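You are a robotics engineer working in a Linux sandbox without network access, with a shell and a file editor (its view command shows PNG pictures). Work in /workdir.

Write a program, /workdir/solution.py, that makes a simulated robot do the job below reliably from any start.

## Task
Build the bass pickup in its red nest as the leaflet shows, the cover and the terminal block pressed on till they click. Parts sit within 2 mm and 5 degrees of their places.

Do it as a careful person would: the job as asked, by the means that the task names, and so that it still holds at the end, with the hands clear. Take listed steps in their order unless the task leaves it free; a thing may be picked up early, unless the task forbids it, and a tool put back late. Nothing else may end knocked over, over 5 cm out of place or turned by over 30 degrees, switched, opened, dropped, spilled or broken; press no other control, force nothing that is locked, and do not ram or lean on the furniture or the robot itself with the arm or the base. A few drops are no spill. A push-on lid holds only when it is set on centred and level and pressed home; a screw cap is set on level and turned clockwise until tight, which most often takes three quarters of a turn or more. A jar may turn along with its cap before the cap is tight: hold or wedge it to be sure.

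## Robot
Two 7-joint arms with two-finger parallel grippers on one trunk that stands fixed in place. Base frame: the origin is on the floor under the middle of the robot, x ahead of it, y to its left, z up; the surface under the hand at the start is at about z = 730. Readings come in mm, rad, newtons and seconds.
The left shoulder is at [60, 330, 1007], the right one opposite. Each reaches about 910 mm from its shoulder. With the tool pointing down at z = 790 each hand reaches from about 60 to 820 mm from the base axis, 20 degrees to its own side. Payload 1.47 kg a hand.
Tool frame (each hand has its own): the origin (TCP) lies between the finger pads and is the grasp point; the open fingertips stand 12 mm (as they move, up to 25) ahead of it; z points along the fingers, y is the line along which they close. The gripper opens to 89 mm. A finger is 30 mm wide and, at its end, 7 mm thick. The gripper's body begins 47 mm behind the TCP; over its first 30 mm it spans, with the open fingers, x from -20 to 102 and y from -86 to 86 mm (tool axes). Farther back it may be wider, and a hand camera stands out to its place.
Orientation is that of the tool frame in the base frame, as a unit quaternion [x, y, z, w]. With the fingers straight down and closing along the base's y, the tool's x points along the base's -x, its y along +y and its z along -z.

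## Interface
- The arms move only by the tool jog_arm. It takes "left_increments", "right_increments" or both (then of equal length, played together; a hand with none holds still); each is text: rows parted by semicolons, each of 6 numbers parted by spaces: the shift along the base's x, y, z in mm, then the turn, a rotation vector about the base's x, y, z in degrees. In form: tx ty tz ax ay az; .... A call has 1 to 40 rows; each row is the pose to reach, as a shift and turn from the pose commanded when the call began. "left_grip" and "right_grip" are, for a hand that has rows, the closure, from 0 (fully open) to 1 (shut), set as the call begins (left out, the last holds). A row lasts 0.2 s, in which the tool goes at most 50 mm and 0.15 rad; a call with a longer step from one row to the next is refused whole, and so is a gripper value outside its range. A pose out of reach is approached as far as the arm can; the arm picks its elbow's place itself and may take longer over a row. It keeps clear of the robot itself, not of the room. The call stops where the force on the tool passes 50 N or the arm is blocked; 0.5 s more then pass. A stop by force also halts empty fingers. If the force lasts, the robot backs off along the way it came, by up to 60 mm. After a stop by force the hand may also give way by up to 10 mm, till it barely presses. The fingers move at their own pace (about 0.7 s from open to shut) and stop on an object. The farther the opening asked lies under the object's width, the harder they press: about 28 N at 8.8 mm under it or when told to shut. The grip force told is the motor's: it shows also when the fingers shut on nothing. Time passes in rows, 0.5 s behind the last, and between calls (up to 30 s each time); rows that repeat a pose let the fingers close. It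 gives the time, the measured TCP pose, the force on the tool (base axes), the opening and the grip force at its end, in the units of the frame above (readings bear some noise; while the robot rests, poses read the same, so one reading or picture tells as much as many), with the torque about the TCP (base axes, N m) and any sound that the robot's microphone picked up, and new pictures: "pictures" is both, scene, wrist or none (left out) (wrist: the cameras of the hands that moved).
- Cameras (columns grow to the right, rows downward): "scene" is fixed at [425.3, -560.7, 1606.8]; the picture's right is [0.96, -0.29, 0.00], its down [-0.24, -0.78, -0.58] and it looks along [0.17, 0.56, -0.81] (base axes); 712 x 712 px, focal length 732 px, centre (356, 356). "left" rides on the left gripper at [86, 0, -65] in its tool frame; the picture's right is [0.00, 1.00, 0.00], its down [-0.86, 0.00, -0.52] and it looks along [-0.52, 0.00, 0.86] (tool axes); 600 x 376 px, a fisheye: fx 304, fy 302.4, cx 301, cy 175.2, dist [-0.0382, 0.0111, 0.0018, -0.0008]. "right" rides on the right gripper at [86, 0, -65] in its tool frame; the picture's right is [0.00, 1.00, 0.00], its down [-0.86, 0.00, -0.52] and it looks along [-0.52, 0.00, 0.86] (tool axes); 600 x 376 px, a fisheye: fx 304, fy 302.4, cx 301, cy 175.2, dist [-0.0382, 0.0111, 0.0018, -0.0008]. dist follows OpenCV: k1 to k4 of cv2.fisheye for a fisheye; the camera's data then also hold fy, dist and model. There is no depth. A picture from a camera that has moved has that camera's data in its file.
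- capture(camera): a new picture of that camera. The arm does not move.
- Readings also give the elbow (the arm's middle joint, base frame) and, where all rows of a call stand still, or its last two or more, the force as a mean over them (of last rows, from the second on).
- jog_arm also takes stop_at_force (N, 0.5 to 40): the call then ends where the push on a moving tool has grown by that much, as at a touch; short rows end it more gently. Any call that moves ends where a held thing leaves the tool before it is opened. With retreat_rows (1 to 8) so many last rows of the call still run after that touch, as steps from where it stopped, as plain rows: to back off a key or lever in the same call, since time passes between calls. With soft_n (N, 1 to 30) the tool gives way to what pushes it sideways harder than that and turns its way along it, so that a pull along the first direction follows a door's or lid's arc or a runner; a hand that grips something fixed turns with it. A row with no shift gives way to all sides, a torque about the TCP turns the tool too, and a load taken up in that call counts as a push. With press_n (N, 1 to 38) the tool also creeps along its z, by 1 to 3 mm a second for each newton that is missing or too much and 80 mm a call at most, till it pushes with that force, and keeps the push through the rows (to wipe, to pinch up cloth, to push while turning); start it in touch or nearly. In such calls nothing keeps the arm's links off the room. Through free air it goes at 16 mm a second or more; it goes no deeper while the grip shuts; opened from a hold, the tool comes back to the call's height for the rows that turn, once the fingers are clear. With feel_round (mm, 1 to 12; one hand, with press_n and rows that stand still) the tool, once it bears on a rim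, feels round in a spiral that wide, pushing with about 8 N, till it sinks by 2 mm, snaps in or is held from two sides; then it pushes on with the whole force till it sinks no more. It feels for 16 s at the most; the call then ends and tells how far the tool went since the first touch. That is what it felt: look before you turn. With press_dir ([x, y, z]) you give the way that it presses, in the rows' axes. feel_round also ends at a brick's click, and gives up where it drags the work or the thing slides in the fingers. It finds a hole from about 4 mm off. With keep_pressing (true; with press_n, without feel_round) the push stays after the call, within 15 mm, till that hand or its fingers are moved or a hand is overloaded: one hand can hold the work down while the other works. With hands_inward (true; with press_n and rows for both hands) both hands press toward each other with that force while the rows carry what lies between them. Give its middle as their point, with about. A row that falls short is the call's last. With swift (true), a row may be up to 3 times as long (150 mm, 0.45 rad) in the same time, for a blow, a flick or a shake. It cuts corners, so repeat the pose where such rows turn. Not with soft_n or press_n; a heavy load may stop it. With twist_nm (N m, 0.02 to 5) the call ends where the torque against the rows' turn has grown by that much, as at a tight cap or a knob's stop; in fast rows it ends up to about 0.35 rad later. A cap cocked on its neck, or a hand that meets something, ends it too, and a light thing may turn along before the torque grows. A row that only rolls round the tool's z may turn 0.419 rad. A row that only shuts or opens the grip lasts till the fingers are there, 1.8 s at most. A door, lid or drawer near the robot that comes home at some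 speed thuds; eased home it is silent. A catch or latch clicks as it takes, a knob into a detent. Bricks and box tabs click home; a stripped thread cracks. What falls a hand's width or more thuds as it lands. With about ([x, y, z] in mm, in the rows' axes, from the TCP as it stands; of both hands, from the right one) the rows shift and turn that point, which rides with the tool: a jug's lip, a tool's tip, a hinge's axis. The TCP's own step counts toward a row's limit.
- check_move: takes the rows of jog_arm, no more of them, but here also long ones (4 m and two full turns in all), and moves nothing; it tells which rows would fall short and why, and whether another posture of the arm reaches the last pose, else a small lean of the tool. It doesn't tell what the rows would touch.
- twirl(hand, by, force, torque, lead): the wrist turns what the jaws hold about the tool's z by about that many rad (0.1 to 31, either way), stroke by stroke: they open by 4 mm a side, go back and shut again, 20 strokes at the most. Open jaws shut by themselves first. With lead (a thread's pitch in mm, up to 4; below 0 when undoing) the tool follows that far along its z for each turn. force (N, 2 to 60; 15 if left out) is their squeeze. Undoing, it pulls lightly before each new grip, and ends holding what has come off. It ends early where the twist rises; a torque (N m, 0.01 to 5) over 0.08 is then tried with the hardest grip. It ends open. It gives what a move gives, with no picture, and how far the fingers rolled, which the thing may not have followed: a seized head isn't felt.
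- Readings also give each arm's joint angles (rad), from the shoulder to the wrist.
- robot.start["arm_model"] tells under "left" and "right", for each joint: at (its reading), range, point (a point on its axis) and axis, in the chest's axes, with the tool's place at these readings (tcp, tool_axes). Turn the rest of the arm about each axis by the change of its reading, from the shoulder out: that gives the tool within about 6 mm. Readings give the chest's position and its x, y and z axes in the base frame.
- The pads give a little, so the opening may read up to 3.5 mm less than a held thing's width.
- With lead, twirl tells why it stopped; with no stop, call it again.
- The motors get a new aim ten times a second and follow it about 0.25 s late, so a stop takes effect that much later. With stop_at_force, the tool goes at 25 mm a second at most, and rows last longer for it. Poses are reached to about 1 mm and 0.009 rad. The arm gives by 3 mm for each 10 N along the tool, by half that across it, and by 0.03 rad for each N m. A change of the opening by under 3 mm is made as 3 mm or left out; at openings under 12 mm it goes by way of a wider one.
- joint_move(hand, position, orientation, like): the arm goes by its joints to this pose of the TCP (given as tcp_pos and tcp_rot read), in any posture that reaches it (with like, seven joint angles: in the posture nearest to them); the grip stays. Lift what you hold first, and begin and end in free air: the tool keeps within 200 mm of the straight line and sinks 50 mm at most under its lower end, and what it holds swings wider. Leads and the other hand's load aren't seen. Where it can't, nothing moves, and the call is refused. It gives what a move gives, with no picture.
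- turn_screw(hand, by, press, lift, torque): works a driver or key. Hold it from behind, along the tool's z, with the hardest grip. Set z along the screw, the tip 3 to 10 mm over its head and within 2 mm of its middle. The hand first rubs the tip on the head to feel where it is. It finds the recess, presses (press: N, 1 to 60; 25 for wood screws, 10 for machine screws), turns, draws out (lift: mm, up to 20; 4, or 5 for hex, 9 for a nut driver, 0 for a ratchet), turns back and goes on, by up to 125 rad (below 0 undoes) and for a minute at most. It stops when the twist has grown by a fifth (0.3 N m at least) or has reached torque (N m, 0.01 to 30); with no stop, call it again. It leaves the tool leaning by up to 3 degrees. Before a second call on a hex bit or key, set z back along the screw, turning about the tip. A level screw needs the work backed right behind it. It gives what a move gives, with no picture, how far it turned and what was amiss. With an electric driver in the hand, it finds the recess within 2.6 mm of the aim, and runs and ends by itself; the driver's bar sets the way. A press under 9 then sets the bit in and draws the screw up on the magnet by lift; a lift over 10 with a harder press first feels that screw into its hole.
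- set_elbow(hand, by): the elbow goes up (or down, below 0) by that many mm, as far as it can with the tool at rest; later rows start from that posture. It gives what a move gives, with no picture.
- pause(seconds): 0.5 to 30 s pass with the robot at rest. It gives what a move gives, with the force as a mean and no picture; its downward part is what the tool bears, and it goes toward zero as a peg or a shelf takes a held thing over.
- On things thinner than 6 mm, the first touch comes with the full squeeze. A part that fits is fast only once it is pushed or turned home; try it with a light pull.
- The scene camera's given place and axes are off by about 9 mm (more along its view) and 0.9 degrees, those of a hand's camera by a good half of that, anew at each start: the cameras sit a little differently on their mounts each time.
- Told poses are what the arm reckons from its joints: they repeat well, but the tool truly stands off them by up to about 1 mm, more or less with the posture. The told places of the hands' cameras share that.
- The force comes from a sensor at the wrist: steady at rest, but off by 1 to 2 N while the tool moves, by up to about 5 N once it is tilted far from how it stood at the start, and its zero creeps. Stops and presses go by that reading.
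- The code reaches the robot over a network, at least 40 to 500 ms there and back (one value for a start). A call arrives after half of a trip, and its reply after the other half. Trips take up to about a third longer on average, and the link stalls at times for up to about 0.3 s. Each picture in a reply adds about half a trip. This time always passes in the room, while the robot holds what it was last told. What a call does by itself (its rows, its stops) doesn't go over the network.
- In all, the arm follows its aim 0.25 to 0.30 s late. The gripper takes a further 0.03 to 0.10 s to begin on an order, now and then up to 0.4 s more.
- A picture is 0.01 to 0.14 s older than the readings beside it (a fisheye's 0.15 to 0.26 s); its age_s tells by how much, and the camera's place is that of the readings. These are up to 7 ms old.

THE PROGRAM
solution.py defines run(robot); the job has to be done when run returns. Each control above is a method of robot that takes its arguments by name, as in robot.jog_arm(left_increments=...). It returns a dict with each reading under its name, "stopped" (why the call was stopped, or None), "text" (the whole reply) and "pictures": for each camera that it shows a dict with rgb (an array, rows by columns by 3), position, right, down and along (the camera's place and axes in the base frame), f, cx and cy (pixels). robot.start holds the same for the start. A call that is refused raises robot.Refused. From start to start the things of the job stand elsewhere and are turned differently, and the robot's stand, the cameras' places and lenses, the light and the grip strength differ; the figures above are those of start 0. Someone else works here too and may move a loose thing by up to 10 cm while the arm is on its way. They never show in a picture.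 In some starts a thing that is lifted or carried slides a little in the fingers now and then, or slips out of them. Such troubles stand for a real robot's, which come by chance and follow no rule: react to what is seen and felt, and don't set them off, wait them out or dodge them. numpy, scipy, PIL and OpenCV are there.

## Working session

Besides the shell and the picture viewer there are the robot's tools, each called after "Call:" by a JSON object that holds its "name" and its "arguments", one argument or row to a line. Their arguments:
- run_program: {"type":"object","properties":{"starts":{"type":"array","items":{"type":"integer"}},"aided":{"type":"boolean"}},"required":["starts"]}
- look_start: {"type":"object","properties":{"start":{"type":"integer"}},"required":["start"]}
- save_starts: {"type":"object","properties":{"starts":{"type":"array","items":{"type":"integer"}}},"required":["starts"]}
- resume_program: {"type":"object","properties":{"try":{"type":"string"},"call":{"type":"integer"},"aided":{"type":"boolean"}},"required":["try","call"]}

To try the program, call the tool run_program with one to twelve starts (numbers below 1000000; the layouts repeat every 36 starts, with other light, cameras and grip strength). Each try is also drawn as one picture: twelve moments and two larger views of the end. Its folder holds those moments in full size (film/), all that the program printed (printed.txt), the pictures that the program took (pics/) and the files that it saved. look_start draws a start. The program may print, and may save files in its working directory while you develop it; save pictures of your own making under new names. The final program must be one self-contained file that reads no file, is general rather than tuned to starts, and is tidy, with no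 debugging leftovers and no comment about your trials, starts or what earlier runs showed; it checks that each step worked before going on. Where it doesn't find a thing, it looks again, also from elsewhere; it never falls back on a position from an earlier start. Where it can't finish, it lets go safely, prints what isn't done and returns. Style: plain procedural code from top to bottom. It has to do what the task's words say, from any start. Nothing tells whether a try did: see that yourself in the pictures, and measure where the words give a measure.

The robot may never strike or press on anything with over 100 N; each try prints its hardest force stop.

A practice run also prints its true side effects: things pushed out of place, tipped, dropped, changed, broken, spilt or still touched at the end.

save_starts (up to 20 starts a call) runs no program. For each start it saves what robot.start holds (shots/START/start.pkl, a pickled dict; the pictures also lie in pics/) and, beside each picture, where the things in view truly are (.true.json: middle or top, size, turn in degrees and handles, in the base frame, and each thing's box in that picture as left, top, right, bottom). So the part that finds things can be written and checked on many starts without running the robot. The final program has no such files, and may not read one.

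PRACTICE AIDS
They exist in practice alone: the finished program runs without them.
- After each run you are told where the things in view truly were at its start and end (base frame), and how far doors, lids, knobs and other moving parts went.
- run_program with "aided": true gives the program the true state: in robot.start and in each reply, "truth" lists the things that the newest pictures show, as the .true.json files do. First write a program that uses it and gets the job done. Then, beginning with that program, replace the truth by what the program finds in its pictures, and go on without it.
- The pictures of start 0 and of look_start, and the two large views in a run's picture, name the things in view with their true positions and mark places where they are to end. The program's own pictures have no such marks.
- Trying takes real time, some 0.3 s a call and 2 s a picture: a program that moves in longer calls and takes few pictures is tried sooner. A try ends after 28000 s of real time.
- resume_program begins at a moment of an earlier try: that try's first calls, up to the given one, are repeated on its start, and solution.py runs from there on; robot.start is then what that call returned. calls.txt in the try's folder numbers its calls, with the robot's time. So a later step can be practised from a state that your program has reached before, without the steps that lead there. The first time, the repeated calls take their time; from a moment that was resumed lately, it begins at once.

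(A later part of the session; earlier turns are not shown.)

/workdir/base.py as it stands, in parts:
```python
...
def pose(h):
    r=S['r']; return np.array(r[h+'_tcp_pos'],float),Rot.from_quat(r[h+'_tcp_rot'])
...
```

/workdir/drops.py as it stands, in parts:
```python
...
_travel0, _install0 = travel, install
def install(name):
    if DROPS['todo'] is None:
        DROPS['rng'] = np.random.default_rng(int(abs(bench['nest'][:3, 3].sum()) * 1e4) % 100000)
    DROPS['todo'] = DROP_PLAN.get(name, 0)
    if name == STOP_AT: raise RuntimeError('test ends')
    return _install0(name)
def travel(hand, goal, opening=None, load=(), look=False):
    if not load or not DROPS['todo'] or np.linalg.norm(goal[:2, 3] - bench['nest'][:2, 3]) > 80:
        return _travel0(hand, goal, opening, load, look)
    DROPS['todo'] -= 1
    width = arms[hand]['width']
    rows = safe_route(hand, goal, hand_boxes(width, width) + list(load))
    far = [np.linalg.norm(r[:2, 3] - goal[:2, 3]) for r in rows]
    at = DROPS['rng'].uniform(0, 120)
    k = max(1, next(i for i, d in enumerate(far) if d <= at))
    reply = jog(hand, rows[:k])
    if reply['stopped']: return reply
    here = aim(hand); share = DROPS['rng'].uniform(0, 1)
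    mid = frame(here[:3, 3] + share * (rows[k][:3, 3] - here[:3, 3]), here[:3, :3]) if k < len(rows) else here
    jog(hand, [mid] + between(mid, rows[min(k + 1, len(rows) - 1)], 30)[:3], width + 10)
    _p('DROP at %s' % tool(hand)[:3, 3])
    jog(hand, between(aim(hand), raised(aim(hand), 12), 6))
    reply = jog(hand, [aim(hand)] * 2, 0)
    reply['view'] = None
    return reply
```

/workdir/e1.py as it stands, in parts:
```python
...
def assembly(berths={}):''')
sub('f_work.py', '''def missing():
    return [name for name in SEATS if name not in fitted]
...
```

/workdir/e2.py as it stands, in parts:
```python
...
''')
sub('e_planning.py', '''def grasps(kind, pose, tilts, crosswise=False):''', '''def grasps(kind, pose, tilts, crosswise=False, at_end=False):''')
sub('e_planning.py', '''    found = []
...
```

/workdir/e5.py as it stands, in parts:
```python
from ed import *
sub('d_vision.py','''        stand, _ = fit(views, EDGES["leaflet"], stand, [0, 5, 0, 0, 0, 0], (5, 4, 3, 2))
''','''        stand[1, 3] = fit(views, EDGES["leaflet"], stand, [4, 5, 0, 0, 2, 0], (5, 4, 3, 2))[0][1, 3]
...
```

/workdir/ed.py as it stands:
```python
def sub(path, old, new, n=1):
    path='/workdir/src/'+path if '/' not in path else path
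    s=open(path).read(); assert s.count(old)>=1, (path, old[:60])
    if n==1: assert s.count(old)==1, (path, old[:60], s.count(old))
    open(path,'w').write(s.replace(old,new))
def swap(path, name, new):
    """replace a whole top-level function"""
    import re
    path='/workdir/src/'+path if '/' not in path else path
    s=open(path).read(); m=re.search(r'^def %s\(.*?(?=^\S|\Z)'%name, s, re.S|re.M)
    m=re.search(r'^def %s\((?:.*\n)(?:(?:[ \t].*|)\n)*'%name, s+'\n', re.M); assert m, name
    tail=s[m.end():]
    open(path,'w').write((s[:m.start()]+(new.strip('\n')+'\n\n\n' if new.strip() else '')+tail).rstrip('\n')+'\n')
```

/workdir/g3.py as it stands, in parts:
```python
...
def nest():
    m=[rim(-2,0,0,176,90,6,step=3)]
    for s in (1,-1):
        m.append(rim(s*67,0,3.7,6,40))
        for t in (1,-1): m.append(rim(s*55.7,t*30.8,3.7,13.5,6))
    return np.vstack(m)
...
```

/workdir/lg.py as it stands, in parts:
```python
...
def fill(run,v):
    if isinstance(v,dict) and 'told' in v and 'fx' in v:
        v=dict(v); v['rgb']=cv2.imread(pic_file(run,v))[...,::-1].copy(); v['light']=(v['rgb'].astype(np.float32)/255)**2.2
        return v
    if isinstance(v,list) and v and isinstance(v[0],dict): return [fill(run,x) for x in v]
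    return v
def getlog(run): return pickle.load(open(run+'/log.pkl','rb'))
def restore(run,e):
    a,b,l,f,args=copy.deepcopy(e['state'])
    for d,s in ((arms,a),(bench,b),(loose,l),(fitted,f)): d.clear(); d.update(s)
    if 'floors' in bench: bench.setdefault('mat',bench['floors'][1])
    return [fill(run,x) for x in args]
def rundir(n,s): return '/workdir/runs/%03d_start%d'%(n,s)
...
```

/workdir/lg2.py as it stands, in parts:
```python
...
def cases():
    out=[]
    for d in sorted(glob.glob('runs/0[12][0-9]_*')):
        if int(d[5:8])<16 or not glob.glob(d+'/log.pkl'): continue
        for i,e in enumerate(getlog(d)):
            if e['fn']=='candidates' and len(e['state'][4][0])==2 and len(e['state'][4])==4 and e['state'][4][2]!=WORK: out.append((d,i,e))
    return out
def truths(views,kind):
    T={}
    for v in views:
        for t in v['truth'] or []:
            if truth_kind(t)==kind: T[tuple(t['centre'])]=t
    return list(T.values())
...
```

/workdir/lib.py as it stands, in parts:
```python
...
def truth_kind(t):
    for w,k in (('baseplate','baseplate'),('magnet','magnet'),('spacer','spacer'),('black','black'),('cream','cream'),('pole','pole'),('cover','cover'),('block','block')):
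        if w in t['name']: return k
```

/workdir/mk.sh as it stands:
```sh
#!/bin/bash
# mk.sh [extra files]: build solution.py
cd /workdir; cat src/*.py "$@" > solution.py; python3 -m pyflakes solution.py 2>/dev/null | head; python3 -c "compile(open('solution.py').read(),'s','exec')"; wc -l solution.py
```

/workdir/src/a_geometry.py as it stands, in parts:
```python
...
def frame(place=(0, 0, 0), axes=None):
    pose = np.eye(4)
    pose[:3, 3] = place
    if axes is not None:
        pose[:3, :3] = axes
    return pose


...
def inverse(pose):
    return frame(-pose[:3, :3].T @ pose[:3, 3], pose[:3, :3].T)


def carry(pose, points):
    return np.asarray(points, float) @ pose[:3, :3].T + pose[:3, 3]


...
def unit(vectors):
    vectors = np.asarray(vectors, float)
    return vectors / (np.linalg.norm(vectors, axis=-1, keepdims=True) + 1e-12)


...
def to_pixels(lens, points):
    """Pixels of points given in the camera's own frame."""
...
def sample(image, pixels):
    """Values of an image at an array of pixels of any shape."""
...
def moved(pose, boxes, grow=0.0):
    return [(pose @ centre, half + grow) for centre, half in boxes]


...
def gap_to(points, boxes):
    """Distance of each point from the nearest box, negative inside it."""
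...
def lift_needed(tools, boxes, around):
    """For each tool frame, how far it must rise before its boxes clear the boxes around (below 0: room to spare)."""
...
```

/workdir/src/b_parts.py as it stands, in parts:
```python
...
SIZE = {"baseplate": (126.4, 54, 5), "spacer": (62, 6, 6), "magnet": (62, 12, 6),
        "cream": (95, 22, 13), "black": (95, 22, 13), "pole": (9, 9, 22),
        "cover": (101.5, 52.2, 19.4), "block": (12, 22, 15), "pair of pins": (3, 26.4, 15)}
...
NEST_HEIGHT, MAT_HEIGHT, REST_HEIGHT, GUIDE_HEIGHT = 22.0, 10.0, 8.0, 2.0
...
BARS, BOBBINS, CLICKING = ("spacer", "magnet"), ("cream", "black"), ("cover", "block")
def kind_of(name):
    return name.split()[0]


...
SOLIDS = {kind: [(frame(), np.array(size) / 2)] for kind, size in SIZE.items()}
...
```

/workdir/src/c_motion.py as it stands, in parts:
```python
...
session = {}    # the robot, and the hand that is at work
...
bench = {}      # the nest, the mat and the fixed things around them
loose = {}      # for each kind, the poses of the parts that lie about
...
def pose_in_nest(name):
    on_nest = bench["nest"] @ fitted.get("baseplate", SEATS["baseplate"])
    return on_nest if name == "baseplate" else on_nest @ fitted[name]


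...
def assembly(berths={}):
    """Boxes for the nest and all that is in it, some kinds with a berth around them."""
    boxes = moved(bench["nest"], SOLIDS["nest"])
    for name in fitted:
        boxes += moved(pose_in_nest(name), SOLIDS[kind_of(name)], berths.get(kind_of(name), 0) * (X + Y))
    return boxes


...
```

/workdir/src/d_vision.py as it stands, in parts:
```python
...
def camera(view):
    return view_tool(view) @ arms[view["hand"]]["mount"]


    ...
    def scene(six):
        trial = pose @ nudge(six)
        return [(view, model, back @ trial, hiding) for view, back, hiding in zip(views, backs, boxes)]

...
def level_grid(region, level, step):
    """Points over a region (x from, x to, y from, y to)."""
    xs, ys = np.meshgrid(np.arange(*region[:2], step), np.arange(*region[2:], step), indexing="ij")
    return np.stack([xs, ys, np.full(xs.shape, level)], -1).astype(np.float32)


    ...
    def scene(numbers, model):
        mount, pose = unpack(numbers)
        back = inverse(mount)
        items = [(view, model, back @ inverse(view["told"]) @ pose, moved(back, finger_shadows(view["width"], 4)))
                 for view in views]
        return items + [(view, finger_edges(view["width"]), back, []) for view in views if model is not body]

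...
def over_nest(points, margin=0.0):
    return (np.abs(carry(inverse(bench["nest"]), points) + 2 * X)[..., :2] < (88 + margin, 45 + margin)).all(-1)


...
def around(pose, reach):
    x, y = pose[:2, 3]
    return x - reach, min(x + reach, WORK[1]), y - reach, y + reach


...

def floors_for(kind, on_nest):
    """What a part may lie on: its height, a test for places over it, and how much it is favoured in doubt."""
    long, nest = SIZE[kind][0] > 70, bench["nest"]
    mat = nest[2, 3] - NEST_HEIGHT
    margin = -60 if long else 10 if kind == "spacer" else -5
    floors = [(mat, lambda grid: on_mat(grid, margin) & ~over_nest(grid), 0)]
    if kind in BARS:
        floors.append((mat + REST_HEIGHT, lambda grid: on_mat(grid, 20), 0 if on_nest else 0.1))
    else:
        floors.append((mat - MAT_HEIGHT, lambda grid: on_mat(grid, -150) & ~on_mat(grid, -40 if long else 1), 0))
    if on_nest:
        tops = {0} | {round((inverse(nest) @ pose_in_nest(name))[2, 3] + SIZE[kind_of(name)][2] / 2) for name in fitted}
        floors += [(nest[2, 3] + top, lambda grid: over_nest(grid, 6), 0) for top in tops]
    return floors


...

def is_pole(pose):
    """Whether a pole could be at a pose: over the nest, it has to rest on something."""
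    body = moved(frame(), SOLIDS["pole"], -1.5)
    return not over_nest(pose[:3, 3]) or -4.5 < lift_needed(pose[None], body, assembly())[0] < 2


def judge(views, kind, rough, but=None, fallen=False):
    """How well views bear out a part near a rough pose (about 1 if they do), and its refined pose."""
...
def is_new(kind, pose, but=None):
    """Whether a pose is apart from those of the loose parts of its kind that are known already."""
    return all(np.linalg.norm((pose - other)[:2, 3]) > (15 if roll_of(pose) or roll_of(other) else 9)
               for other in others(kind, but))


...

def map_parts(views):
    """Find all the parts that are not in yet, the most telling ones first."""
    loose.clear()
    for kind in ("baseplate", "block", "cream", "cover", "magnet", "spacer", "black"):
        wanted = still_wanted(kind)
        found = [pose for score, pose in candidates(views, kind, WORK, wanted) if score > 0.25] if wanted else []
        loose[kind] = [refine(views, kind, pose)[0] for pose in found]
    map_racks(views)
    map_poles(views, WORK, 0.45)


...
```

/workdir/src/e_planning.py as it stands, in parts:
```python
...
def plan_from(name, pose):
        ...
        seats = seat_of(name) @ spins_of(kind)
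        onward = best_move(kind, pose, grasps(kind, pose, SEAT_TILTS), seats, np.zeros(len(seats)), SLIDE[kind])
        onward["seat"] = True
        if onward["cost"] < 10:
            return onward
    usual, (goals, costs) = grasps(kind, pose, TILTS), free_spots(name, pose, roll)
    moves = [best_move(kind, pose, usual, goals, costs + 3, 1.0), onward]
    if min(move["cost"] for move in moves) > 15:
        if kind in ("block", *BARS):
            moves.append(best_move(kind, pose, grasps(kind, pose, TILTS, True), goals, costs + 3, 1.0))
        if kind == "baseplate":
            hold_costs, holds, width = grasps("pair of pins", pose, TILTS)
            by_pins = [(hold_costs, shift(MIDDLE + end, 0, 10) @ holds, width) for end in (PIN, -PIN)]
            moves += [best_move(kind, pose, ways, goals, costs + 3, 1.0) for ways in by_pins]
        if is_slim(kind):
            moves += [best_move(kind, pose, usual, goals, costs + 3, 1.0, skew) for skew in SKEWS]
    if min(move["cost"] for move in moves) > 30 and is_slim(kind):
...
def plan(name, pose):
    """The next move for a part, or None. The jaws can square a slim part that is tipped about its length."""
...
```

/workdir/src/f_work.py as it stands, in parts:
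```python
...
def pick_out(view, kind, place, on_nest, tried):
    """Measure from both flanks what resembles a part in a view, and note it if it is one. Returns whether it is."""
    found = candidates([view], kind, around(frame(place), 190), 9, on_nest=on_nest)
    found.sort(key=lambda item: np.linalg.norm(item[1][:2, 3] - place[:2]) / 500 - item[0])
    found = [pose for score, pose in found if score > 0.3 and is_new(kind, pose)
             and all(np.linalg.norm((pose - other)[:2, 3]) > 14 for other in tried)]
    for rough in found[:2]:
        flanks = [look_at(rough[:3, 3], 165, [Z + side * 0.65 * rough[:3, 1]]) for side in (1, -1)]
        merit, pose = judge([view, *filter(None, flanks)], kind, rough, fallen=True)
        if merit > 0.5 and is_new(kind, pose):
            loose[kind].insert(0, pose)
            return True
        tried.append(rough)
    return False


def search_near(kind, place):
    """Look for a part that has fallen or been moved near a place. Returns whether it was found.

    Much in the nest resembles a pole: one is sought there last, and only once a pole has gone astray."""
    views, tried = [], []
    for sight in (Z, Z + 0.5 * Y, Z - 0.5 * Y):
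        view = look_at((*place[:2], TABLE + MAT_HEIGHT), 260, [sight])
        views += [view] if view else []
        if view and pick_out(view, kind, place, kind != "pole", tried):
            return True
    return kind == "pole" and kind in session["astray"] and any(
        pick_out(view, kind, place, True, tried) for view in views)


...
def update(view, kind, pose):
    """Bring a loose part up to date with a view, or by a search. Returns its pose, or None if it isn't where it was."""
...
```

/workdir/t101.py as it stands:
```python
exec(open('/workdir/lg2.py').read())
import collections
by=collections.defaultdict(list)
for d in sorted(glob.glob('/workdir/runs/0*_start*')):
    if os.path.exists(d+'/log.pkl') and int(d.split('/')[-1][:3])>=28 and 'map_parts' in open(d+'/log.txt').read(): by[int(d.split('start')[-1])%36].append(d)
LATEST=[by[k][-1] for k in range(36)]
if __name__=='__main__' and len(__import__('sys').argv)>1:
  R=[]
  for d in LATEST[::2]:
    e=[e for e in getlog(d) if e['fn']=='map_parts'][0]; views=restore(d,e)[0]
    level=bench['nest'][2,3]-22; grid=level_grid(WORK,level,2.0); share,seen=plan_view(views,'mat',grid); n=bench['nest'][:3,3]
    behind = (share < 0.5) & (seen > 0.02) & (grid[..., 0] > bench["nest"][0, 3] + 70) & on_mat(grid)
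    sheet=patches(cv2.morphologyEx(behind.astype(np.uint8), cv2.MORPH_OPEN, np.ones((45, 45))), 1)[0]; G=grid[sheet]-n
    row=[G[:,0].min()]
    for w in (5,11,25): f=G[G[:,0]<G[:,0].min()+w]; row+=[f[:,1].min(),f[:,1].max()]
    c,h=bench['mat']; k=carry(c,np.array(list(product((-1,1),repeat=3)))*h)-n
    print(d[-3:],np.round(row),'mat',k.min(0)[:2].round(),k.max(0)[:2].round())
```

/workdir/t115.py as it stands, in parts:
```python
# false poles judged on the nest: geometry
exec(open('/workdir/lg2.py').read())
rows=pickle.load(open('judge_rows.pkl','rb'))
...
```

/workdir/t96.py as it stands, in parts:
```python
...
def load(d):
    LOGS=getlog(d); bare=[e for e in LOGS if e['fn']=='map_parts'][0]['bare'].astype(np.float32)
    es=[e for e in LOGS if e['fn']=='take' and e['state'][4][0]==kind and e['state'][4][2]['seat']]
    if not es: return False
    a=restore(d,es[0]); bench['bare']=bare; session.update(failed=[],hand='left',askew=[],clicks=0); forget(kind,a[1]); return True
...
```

```bash
cd /workdir && cat > t117.py <<'E'
import sys; sys.argv=sys.argv[:1]
exec(open('/workdir/lg2.py').read())
d=rundir(37,333); L=getlog(d)
C=[e for e in L if e['fn']=='candidates' and e['state'][4][3]==9]
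print(len(C))
ims=[]
for e in [e for e in C if e['call'] in (158,202,207,212,305,310,316,348)][:8]:
    views=restore(d,e)[0]; v=views[0]
    T=[np.array(t['centre']) for t in truths(views,'pole')]
    T=[t for t in T if all(np.linalg.norm(pose_in_nest(n)[:3,3]-t)>3 for n in fitted) and all(np.linalg.norm(p[:3,3]-t)>8 for p in loose['pole'])]
    print(e['call'],'new',[t.round().tolist() for t in T],[('%.2f'%s,p[:3,3].round().astype(int).tolist()) for s,p in e['result'][:5]])
    im=(255*(v['rgb']/255.)**0.7).astype(np.uint8); back=inverse(camera(v))
    for t in T: cv2.circle(im,tuple(to_pixels(v,carry(back,t)).astype(int)),18,(0,255,0),1)
    for s,p in e['result'][:6]: 
        q=tuple(to_pixels(v,carry(back,p[:3,3])).astype(int)); cv2.circle(im,q,13,(255,0,0),1); cv2.putText(im,'%.2f'%s,(q[0]+12,q[1]),0,0.4,(255,255,0),1)
    ims.append(im)
ims=ims[:6]
cv2.imwrite('v/a.png',np.vstack([np.hstack(ims[i:i+2]) for i in range(0,len(ims)-1,2)])[...,::-1])
E
python3 t117.py
```

```text
111
158 new [[728.0, 34.0, 745.0]] [('0.95', [730, 33, 744]), ('0.93', [591, -4, 751]), ('0.96', [709, -187, 751]), ('0.97', [669, -193, 751]), ('0.74', [525, -28, 741])]
202 new [[694.0, -86.0, 796.0]] [('0.94', [728, 34, 744]), ('0.87', [710, -184, 751]), ('0.92', [591, -4, 751]), ('0.75', [551, -128, 751]), ('0.72', [525, -28, 741])]
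207 new [[694.0, -86.0, 796.0]] [('0.93', [707, -185, 751]), ('0.96', [590, -4, 751]), ('0.92', [728, 34, 744]), ('0.87', [546, -128, 751]), ('0.83', [527, -29, 741])]
212 new [[694.0, -86.0, 796.0]] [('0.89', [708, -188, 751]), ('0.73', [732, 22, 751]), ('0.82', [549, -131, 751]), ('0.72', [525, -22, 741]), ('0.54', [593, -7, 751])]
305 new [[694.0, -87.0, 795.0], [694.0, -41.0, 795.0]] [('0.95', [728, 34, 744]), ('0.71', [511, -216, 741]), ('0.35', [529, -48, 734]), ('0.46', [538, -221, 744]), ('0.32', [529, -107, 734])]
310 new [[694.0, -87.0, 795.0], [694.0, -41.0, 795.0]] [('0.95', [728, 34, 744]), ('0.80', [526, -30, 741]), ('0.72', [509, -216, 741]), ('0.32', [529, -57, 734]), ('0.40', [536, -171, 744])]
```

View /workdir/v/a.png

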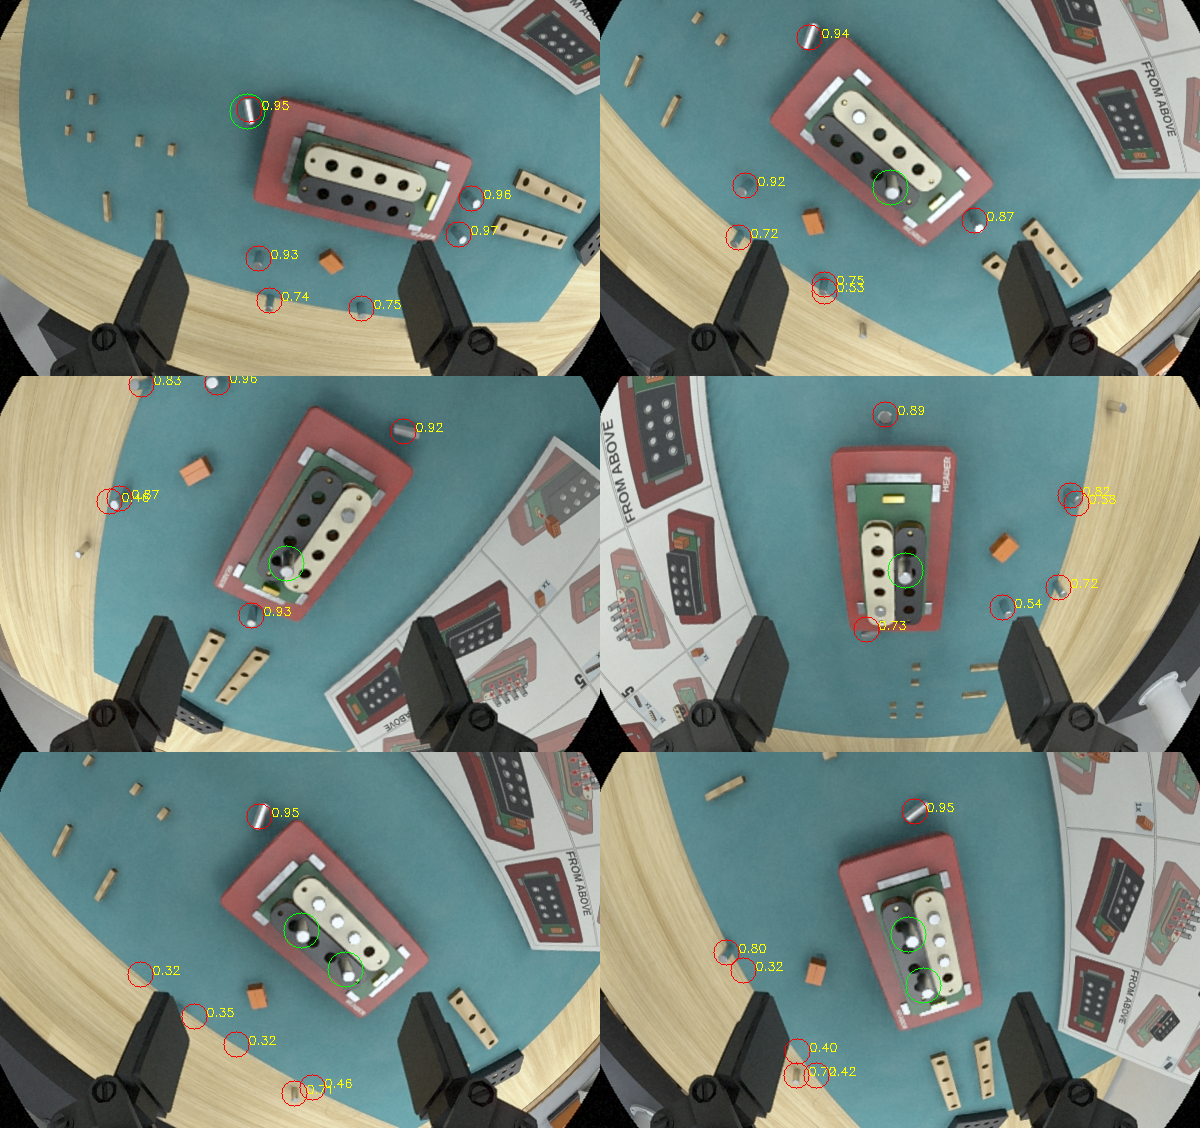

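```bash
cd /workdir && cat > t118.py <<'E'
import sys; sys.argv=sys.argv[:1]
exec(open('/workdir/lg2.py').read())
import collections
tr=[];fa=[]
for d in [rundir(37,333),rundir(32,297),rundir(29,290),rundir(29,295),rundir(29,296),rundir(29,301),rundir(30,317),rundir(28,254),rundir(28,260)]:
    L=getlog(d)
    for e in L:
        if e['fn']!='candidates' or e['state'][4][1]!='pole' or len(e['state'][4])<4 or e['state'][4][3]!=9: continue
        A,B,Lo,F,a=e['state']; bench.update(B)
        T=np.array([t['centre'] for v in a[0] for t in (v.get('truth') or []) if truth_kind(t)=='pole']+[[0,0,0]])
        for s,p in e['result']:
            if over_nest(p[:3,3],6) or s<0.3: continue
            dist=np.linalg.norm(T[:,:2]-p[:2,3],axis=1).min()
            rack=gap_to(p[None,:3,3]*(1,1,0)+(0,0,744),B['racks'])[0]
            (tr if dist<9 else fa if dist>25 else []).append((round(s,2),d[-3:],tuple(p[:2,3].round().astype(int).tolist()),round(rack)))
print('true',len(tr),np.percentile([t[0] for t in tr],[0,2,5,10,20,50]))
print('false',len(fa),np.percentile([t[0] for t in fa],[50,80,90,95,100]))
print(sorted(fa,reverse=True)[:30])
print(sorted(tr)[:14])
E
python3 t118.py
```

```text
true 226 [0.34 0.62 0.68 0.71 0.74 0.84]
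false 1076 [0.39 0.46 0.52 0.56 0.74]
[(0.74, '260', (956, -148), 248), (0.74, '254', (621, 130), 62), (0.68, '333', (671, -172), 64), (0.67, '295', (638, -24), 60), (0.67, '260', (956, -148), 248), (0.67, '254', (631, -76), 60), (0.63, '297', (677, -178), 56), (0.63, '297', (676, -176), 58), (0.63, '297', (675, -177), 57), (0.63, '254', (646, -79), 57), (0.63, '254', (601, 70), 123), (0.62, '317', (479, -139), 154), (0.62, '254', (600, 99), 94), (0.61, '297', (677, -175), 59), (0.61, '297', (676, -176), 58), (0.61, '297', (645, -56), 150), (0.61, '260', (684, -28), 60), (0.61, '260', (623, -28), 60), (0.61, '254', (479, 92), 110), (0.6, '297', (683, -178), 56), (0.6, '297', (677, -175), 59), (0.6, '297', (677, -178), 56), (0.6, '297', (676, -175), 59), (0.6, '254', (602, 70), 123), (0.59, '333', (679, -177), 57), (0.59, '297', (687, -178), 56), (0.59, '297', (677, -175), 59), (0.58, '297', (679, -172), 62), (0.58, '297', (522, 150), 50), (0.58, '260', (504, -158), 122)]
[(0.34, '333', (527, -21), 125), (0.54, '333', (593, -7), 103), (0.55, '297', (536, -27), 127), (0.59, '297', (534, -25), 127), (0.6, '297', (536, -28), 129), (0.65, '297', (526, -27), 130), (0.66, '297', (528, -29), 131), (0.66, '297', (536, -29), 129), (0.68, '297', (525, -27), 131), (0.68, '297', (535, -31), 131), (0.68, '333', (725, 33), 71), (0.68, '333', (726, 39), 66), (0.69, '297', (528, -22), 125), (0.69, '297', (536, -28), 129)]
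```

```bash
cd /workdir && cat > t119.py <<'E'
import sys; sys.argv=sys.argv[:1]
exec(open('/workdir/lg2.py').read())
def perched(views, level):
    grid = level_grid(around(bench["nest"], 70), level + SIZE["pole"][2], 0.5)
    spokes = np.add.outer(np.arange(-12, 13), 1j * np.arange(-12, 13)) / 2
    ring = np.exp(-((np.abs(spokes) - 4.3) / 0.6) ** 2 + 2j * np.angle(spokes))
    scores = []
    for view in views:
        shade = sample(np.log(view["light"].mean(2) + 0.01), to_pixels(view, carry(inverse(camera(view)), grid)))
        slopes = np.dot(np.stack(np.gradient(ndimage.gaussian_filter(shade, 1.0)), -1), (1, 1j)) ** 2
        scores.append(ndimage.correlate(slopes / (np.abs(slopes) + EPS ** 2), ring / np.abs(ring).sum()).real)
    return grid,np.array(scores)
for d in [rundir(37,333),rundir(32,297)]:
    L=getlog(d); C=[e for e in L if e['fn']=='candidates' and e['state'][4][3]==9]
    seen=set(); groups=[]
    for e in C:
        v=e['state'][4][0][0]
        if v['id'] in seen: continue
        seen.add(v['id']); 
        if groups and e['state'][4][2]==groups[-1][-1]['state'][4][2] and len(groups[-1])<3: groups[-1].append(e)
        else: groups.append([e])
    for g in [g for g in groups if len(g)==3][:9]:
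        views=[restore(d,e)[0][0] for e in g]
        if np.linalg.norm(np.mean(np.reshape(g[0]['state'][4][2],(2,2)),1)-bench['nest'][:2,3])>120: continue
        T=[np.array(t['centre']) for t in truths(views,'pole') if t['centre'][2]>783]
        level=pose_in_nest('black bobbin')[2,3]+6.5; out=[]
        for EPS in (0.03,0.08):
            grid,S=perched(views,level)
            for f in (np.mean,np.min):
                s=f(S,0); i=np.unravel_index(s.argmax(),s.shape)
                far=np.all([np.linalg.norm(grid[...,:2]-t[:2],axis=-1)>5 for t in T+[np.zeros(3)]],0)
                out.append('%s|%.2f'%(','.join('%.2f'%s[np.linalg.norm(grid[...,:2]-t[:2],axis=-1)<3].max() for t in T),s[far].max()))
        print(d[-3:],g[0]['call'],[t.round().astype(int).tolist() for t in T],out)
E
python3 t119.py
```

```text
333 202 [[694, -86, 796]] ['0.81|0.49', '0.74|0.25', '0.78|0.42', '0.67|0.22']
333 222 [[694, -86, 796]] ['0.76|0.53', '0.71|0.37', '0.73|0.46', '0.64|0.30']
333 305 [[694, -87, 795], [694, -41, 795]] ['0.93,0.87|0.46', '0.88,0.82|0.21', '0.90,0.84|0.44', '0.85,0.79|0.18']
333 360 [[684, -94, 795], [694, -40, 795]] ['0.88,0.58|0.48', '0.85,0.48|0.42', '0.85,0.49|0.40', '0.82,0.36|0.33']
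333 641 [[683, -96, 795], [717, -47, 789]] ['0.81,0.44|0.57', '0.69,0.40|0.26', '0.77,0.38|0.50', '0.64,0.35|0.23']
333 698 [[683, -96, 795], [717, -47, 789]] ['0.77,0.24|0.41', '0.65,0.02|0.24', '0.71,0.17|0.37', '0.65,0.02|0.19']
297 309 [] ['|0.42', '|0.27', '|0.40', '|0.23']
297 359 [] ['|0.41', '|0.19', '|0.39', '|0.17']
297 380 [] ['|0.50', '|0.18', '|0.44', '|0.16']
297 411 [] ['|0.42', '|0.17', '|0.40', '|0.14']
297 425 [] ['|0.39', '|0.19', '|0.40', '|0.17']
297 563 [] ['|0.39', '|0.20', '|0.38', '|0.15']
297 577 [] ['|0.45', '|0.18', '|0.45', '|0.16']
297 616 [] ['|0.67', '|0.38', '|0.67', '|0.34']
```

```bash
cd /workdir && python3 - <<'E'
from ed import *
sub('d_vision.py','''def map_parts(views):''','''def perched_poles(views):
    """The poses of poles that stand on something in the nest: the rims of their tops meet in all the views."""
    spokes = np.add.outer(np.arange(-12, 13), 1j * np.arange(-12, 13)) / 2
    ring = np.exp(-((np.abs(spokes) - 4.3) / 0.6) ** 2 + 2j * np.angle(spokes))
    found = []
    for top in tops_in_nest():
        grid, scores = level_grid(around(bench["nest"], 90), top + SIZE["pole"][2], 0.5), []
        for view in views:
            shade = sample(np.log(view["light"].mean(2) + 0.01), to_pixels(view, carry(inverse(camera(view)), grid)))
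            slopes = (np.stack(np.gradient(ndimage.gaussian_filter(shade, 1.0)), -1) @ (1, 1j)) ** 2
            scores.append(ndimage.correlate(slopes / (np.abs(slopes) + 0.006), ring / np.abs(ring).sum()).real)
        score = np.min(scores, 0) * over_nest(grid)
        found.append((frame(grid[np.unravel_index(score.argmax(), score.shape)] - 11 * Z), score.max()))
    return [pose for pose, score in found if score > 0.5 and is_pole(pose) and is_new("pole", pose)]


def map_parts(views):''')
sub('d_vision.py','''def floors_for(kind, on_nest):''','''def tops_in_nest():
    """The heights of the upper faces of the nest and the parts in it."""
    tops = {round((inverse(bench["nest"]) @ pose_in_nest(name))[2, 3] + SIZE[kind_of(name)][2] / 2) for name in fitted}
    return [bench["nest"][2, 3] + top for top in {0, *tops}]


def floors_for(kind, on_nest):''')
sub('d_vision.py','''        tops = {0} | {round((inverse(nest) @ pose_in_nest(name))[2, 3] + SIZE[kind_of(name)][2] / 2) for name in fitted}
        floors += [(nest[2, 3] + top, lambda grid: over_nest(grid, 6), 0) for top in tops]
''','''        floors += [(top, lambda grid: over_nest(grid, 6), 0) for top in tops_in_nest()]
''')
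sub('d_vision.py','''    long, nest = SIZE[kind][0] > 70, bench["nest"]
    mat = nest[2, 3] - NEST_HEIGHT
''','''    long, mat = SIZE[kind][0] > 70, bench["nest"][2, 3] - NEST_HEIGHT
''')
swap('d_vision.py','is_pole','''def is_pole(pose):
    """Whether a pole could be at a pose: near the nest, where much resembles one, it has to rest on something."""
    lift = lift_needed(pose[None], moved(frame(), SOLIDS["pole"], -1.5), bench["floors"] + assembly())[0]
    return -4.5 < lift < 2 or not over_nest(pose[:3, 3], 15)
''')
sub('f_work.py','''    found = [pose for score, pose in found if score > 0.3 and is_new(kind, pose)
''','''    found = [pose for score, pose in found if score > (0.55 if kind == "pole" else 0.3) and is_new(kind, pose)
''')
sub('f_work.py','''        if merit > 0.5 and is_new(kind, pose):''','''        if merit > (0.7 if kind == "pole" and on_nest else 0.5) and is_new(kind, pose):''')
sub('f_work.py','''    return kind == "pole" and kind in session["astray"] and any(
        pick_out(view, kind, place, True, tried) for view in views)
''','''    if kind != "pole" or kind not in session["astray"] or len(views) < 2:
        return False
    perched = perched_poles(views)[:1]
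    loose[kind] = perched + loose[kind]
    return bool(perched) or any(pick_out(view, kind, place, True, tried) for view in views)
''')
sub('e_planning.py','''        if kind in ("block", *BARS):''','''        if kind in ("block", "pole", *BARS):''')
E
./mk.sh dbg.py; cat > t120.py <<'E'
import sys; sys.argv=sys.argv[:1]
exec(open('/workdir/lg2.py').read())
d=rundir(37,333); L=getlog(d); C=[e for e in L if e['fn']=='candidates' and e['state'][4][3]==9]
m=[e for e in getlog(rundir(32,333)) if e['fn']=='map_parts'][0]
session.update(failed=[],hand='right',askew=[],clicks=0)
for calls in ((202,207,212),(305,310,316)):
    g=[next(e for e in C if e['call']==c) for c in calls]
    views=[restore(d,e)[0][0] for e in g]; bench['bare']=np.float32(m['bare']); t0=time.time()
    P=perched_poles(views); print([p[:3,3] for p in P],'%.1fs'%(time.time()-t0))
    for p in P:
        mv=plan('pole 5',p); print(' plan',mv and (round(mv['cost'],1),mv['seat']))
        for e in L:
            if e['fn'] in('judge','examine','sight_fitted','sight_held') and calls[0]<e['call']<calls[0]+60:
                vs=e['state'][4][0]; vs=vs if isinstance(vs,list) else [vs]
                for v in vs[-2:]:
                    c=carry(inverse(camera(v)),p[:3,3])
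                    if np.linalg.norm(c)<200 and unit(c)[2]>0.85:
                        v=fill(d,v); r=judge([v],'pole',p,p); print('   ',v['id'],round(np.linalg.norm(c)),'%.2f'%r[0],(r[1]-p)[:3,3])
for e in [e for e in L if e['fn']=='plan' and e['result'] is None and e['call'] in (160,794,827,861,870,905)][:40:3]:
    n,p=restore(d,e); bench['bare']=np.float32(m['bare']); mv=plan(n,p); print(e['call'],p[:3,3].round(),mv and (round(mv['cost'],1),mv['width']))
E
python3 t120.py
```

```text
2193 solution.py
[array([693.86, -86.16, 794.9 ])] 3.4s
 plan (np.float64(2.2), True)
    217 149 1.29 [0.88 0.23 0.  ]
    221 198 1.24 [0.62 0.09 0.  ]
    237 143 1.52 [0.17 0.54 0.  ]
    238 195 0.98 [ 0.54 -0.07  0.  ]
    241 148 1.34 [0.17 0.87 0.  ]
    243 126 1.02 [1.06 0.82 0.  ]
    244 165 1.18 [0.56 0.59 0.  ]
    245 187 1.25 [0.59 0.31 0.  ]
    246 161 1.37 [0.03 1.29 0.  ]
    247 140 1.13 [1.34 0.66 0.  ]
    248 188 1.50 [ 0.69 -0.15  0.  ]
    255 157 0.00 [0. 0. 0.]
    255 157 0.00 [0. 0. 0.]
    256 150 0.00 [0. 0. 0.]
    261 168 1.02 [0.56 0.15 0.  ]Traceback (most recent call last):
  File "/workdir/t120.py", line 7, in <module>
    g=[next(e for e in C if e['call']==c) for c in calls]
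       ~~~~^^^^^^^^^^^^^^^^^^^^^^^^^^^^^^
StopIteration
```

```bash
cd /workdir && sed -i 's/for calls in ((202,207,212),(305,310,316)):/for calls in ([e["call"] for e in C if 305<=e["call"]<=318][:3],):/; s/calls\[0\]+60/calls[0]+0/' t120.py && python3 t120.py
```

```text
[array([694.86, -87.16, 794.9 ])] 3.7s
 plan (np.float64(2.2), True)
160 [729.  31. 744.] (np.float64(8.6), np.float64(22.0))
794 [717.  28. 744.] (np.float64(8.1), np.float64(22.0))
794 [714.  27. 744.] (np.float64(8.1), np.float64(22.0))
827 [712.  26. 744.] (np.float64(9.8), np.float64(22.0))
827 [697.  20. 744.] None
861 [696.  20. 744.] None
870 [701.   9. 744.] None
```

```bash
cd /workdir && python3 - <<'E'
import cv2,glob,numpy as np,pickle,os
fs=[]
for d in sorted(glob.glob('/workdir/runs/03[01]_start*'))[:24]:
    f=sorted(glob.glob(d+'/pics/*scene.png'))[-1]
    L=pickle.load(open(d+'/log.pkl','rb')); T=L[-1].get('truth') or []
    im=cv2.resize(cv2.imread(f),(220,220),interpolation=cv2.INTER_AREA); cv2.putText(im,'%s n%d'%(d[-3:],len(T)),(3,14),0,0.5,(0,255,255),1); fs.append(im)
while len(fs)%6: fs.append(0*fs[0])
cv2.imwrite('v/a.png',np.vstack([np.hstack(fs[i:i+6]) for i in range(0,len(fs),6)]))
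E
```

```text
(no output)
```

View /workdir/v/a.png

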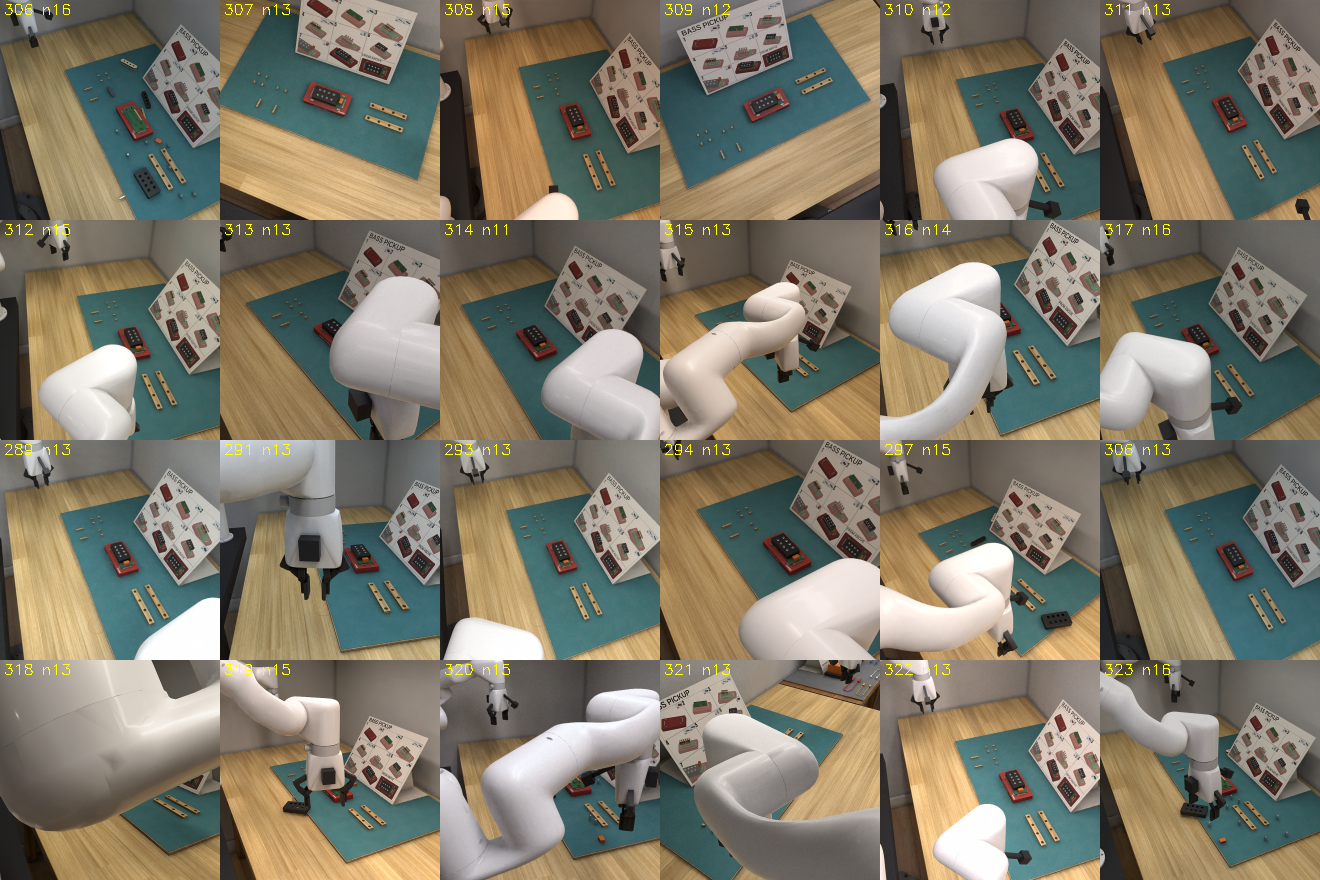

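```bash
cd /workdir && sed -i 's/^def install(name):/def install(name, aside=False):/; s/return _install0(name)/return _install0(name, aside=aside)/; s/uniform(0, 120)/uniform(0, 70)/' drops.py && cat > dp1.py <<'E'
DROP_PLAN = {'pole 3': 1, 'pole 7': 1}
STOP_AT = None
CAP = 1400
E
./mk.sh dbg.py drops.py dp1.py && python3 t102.py 0 35 32 17
```

```text
2226 solution.py
17 14s [254.6   2.5] ['cream bobbin c27 t33 off-23 sk-45']
32 15s [254.8   1.4] ['cream bobbin c30 t40 off-49 sk0', 'pole 7 c17 t-26 off-26 sk0']
35 15s [254.4   2.4] ['NOPLAN cream bobbin [[865.0, 110.0, 746.0]]']
```

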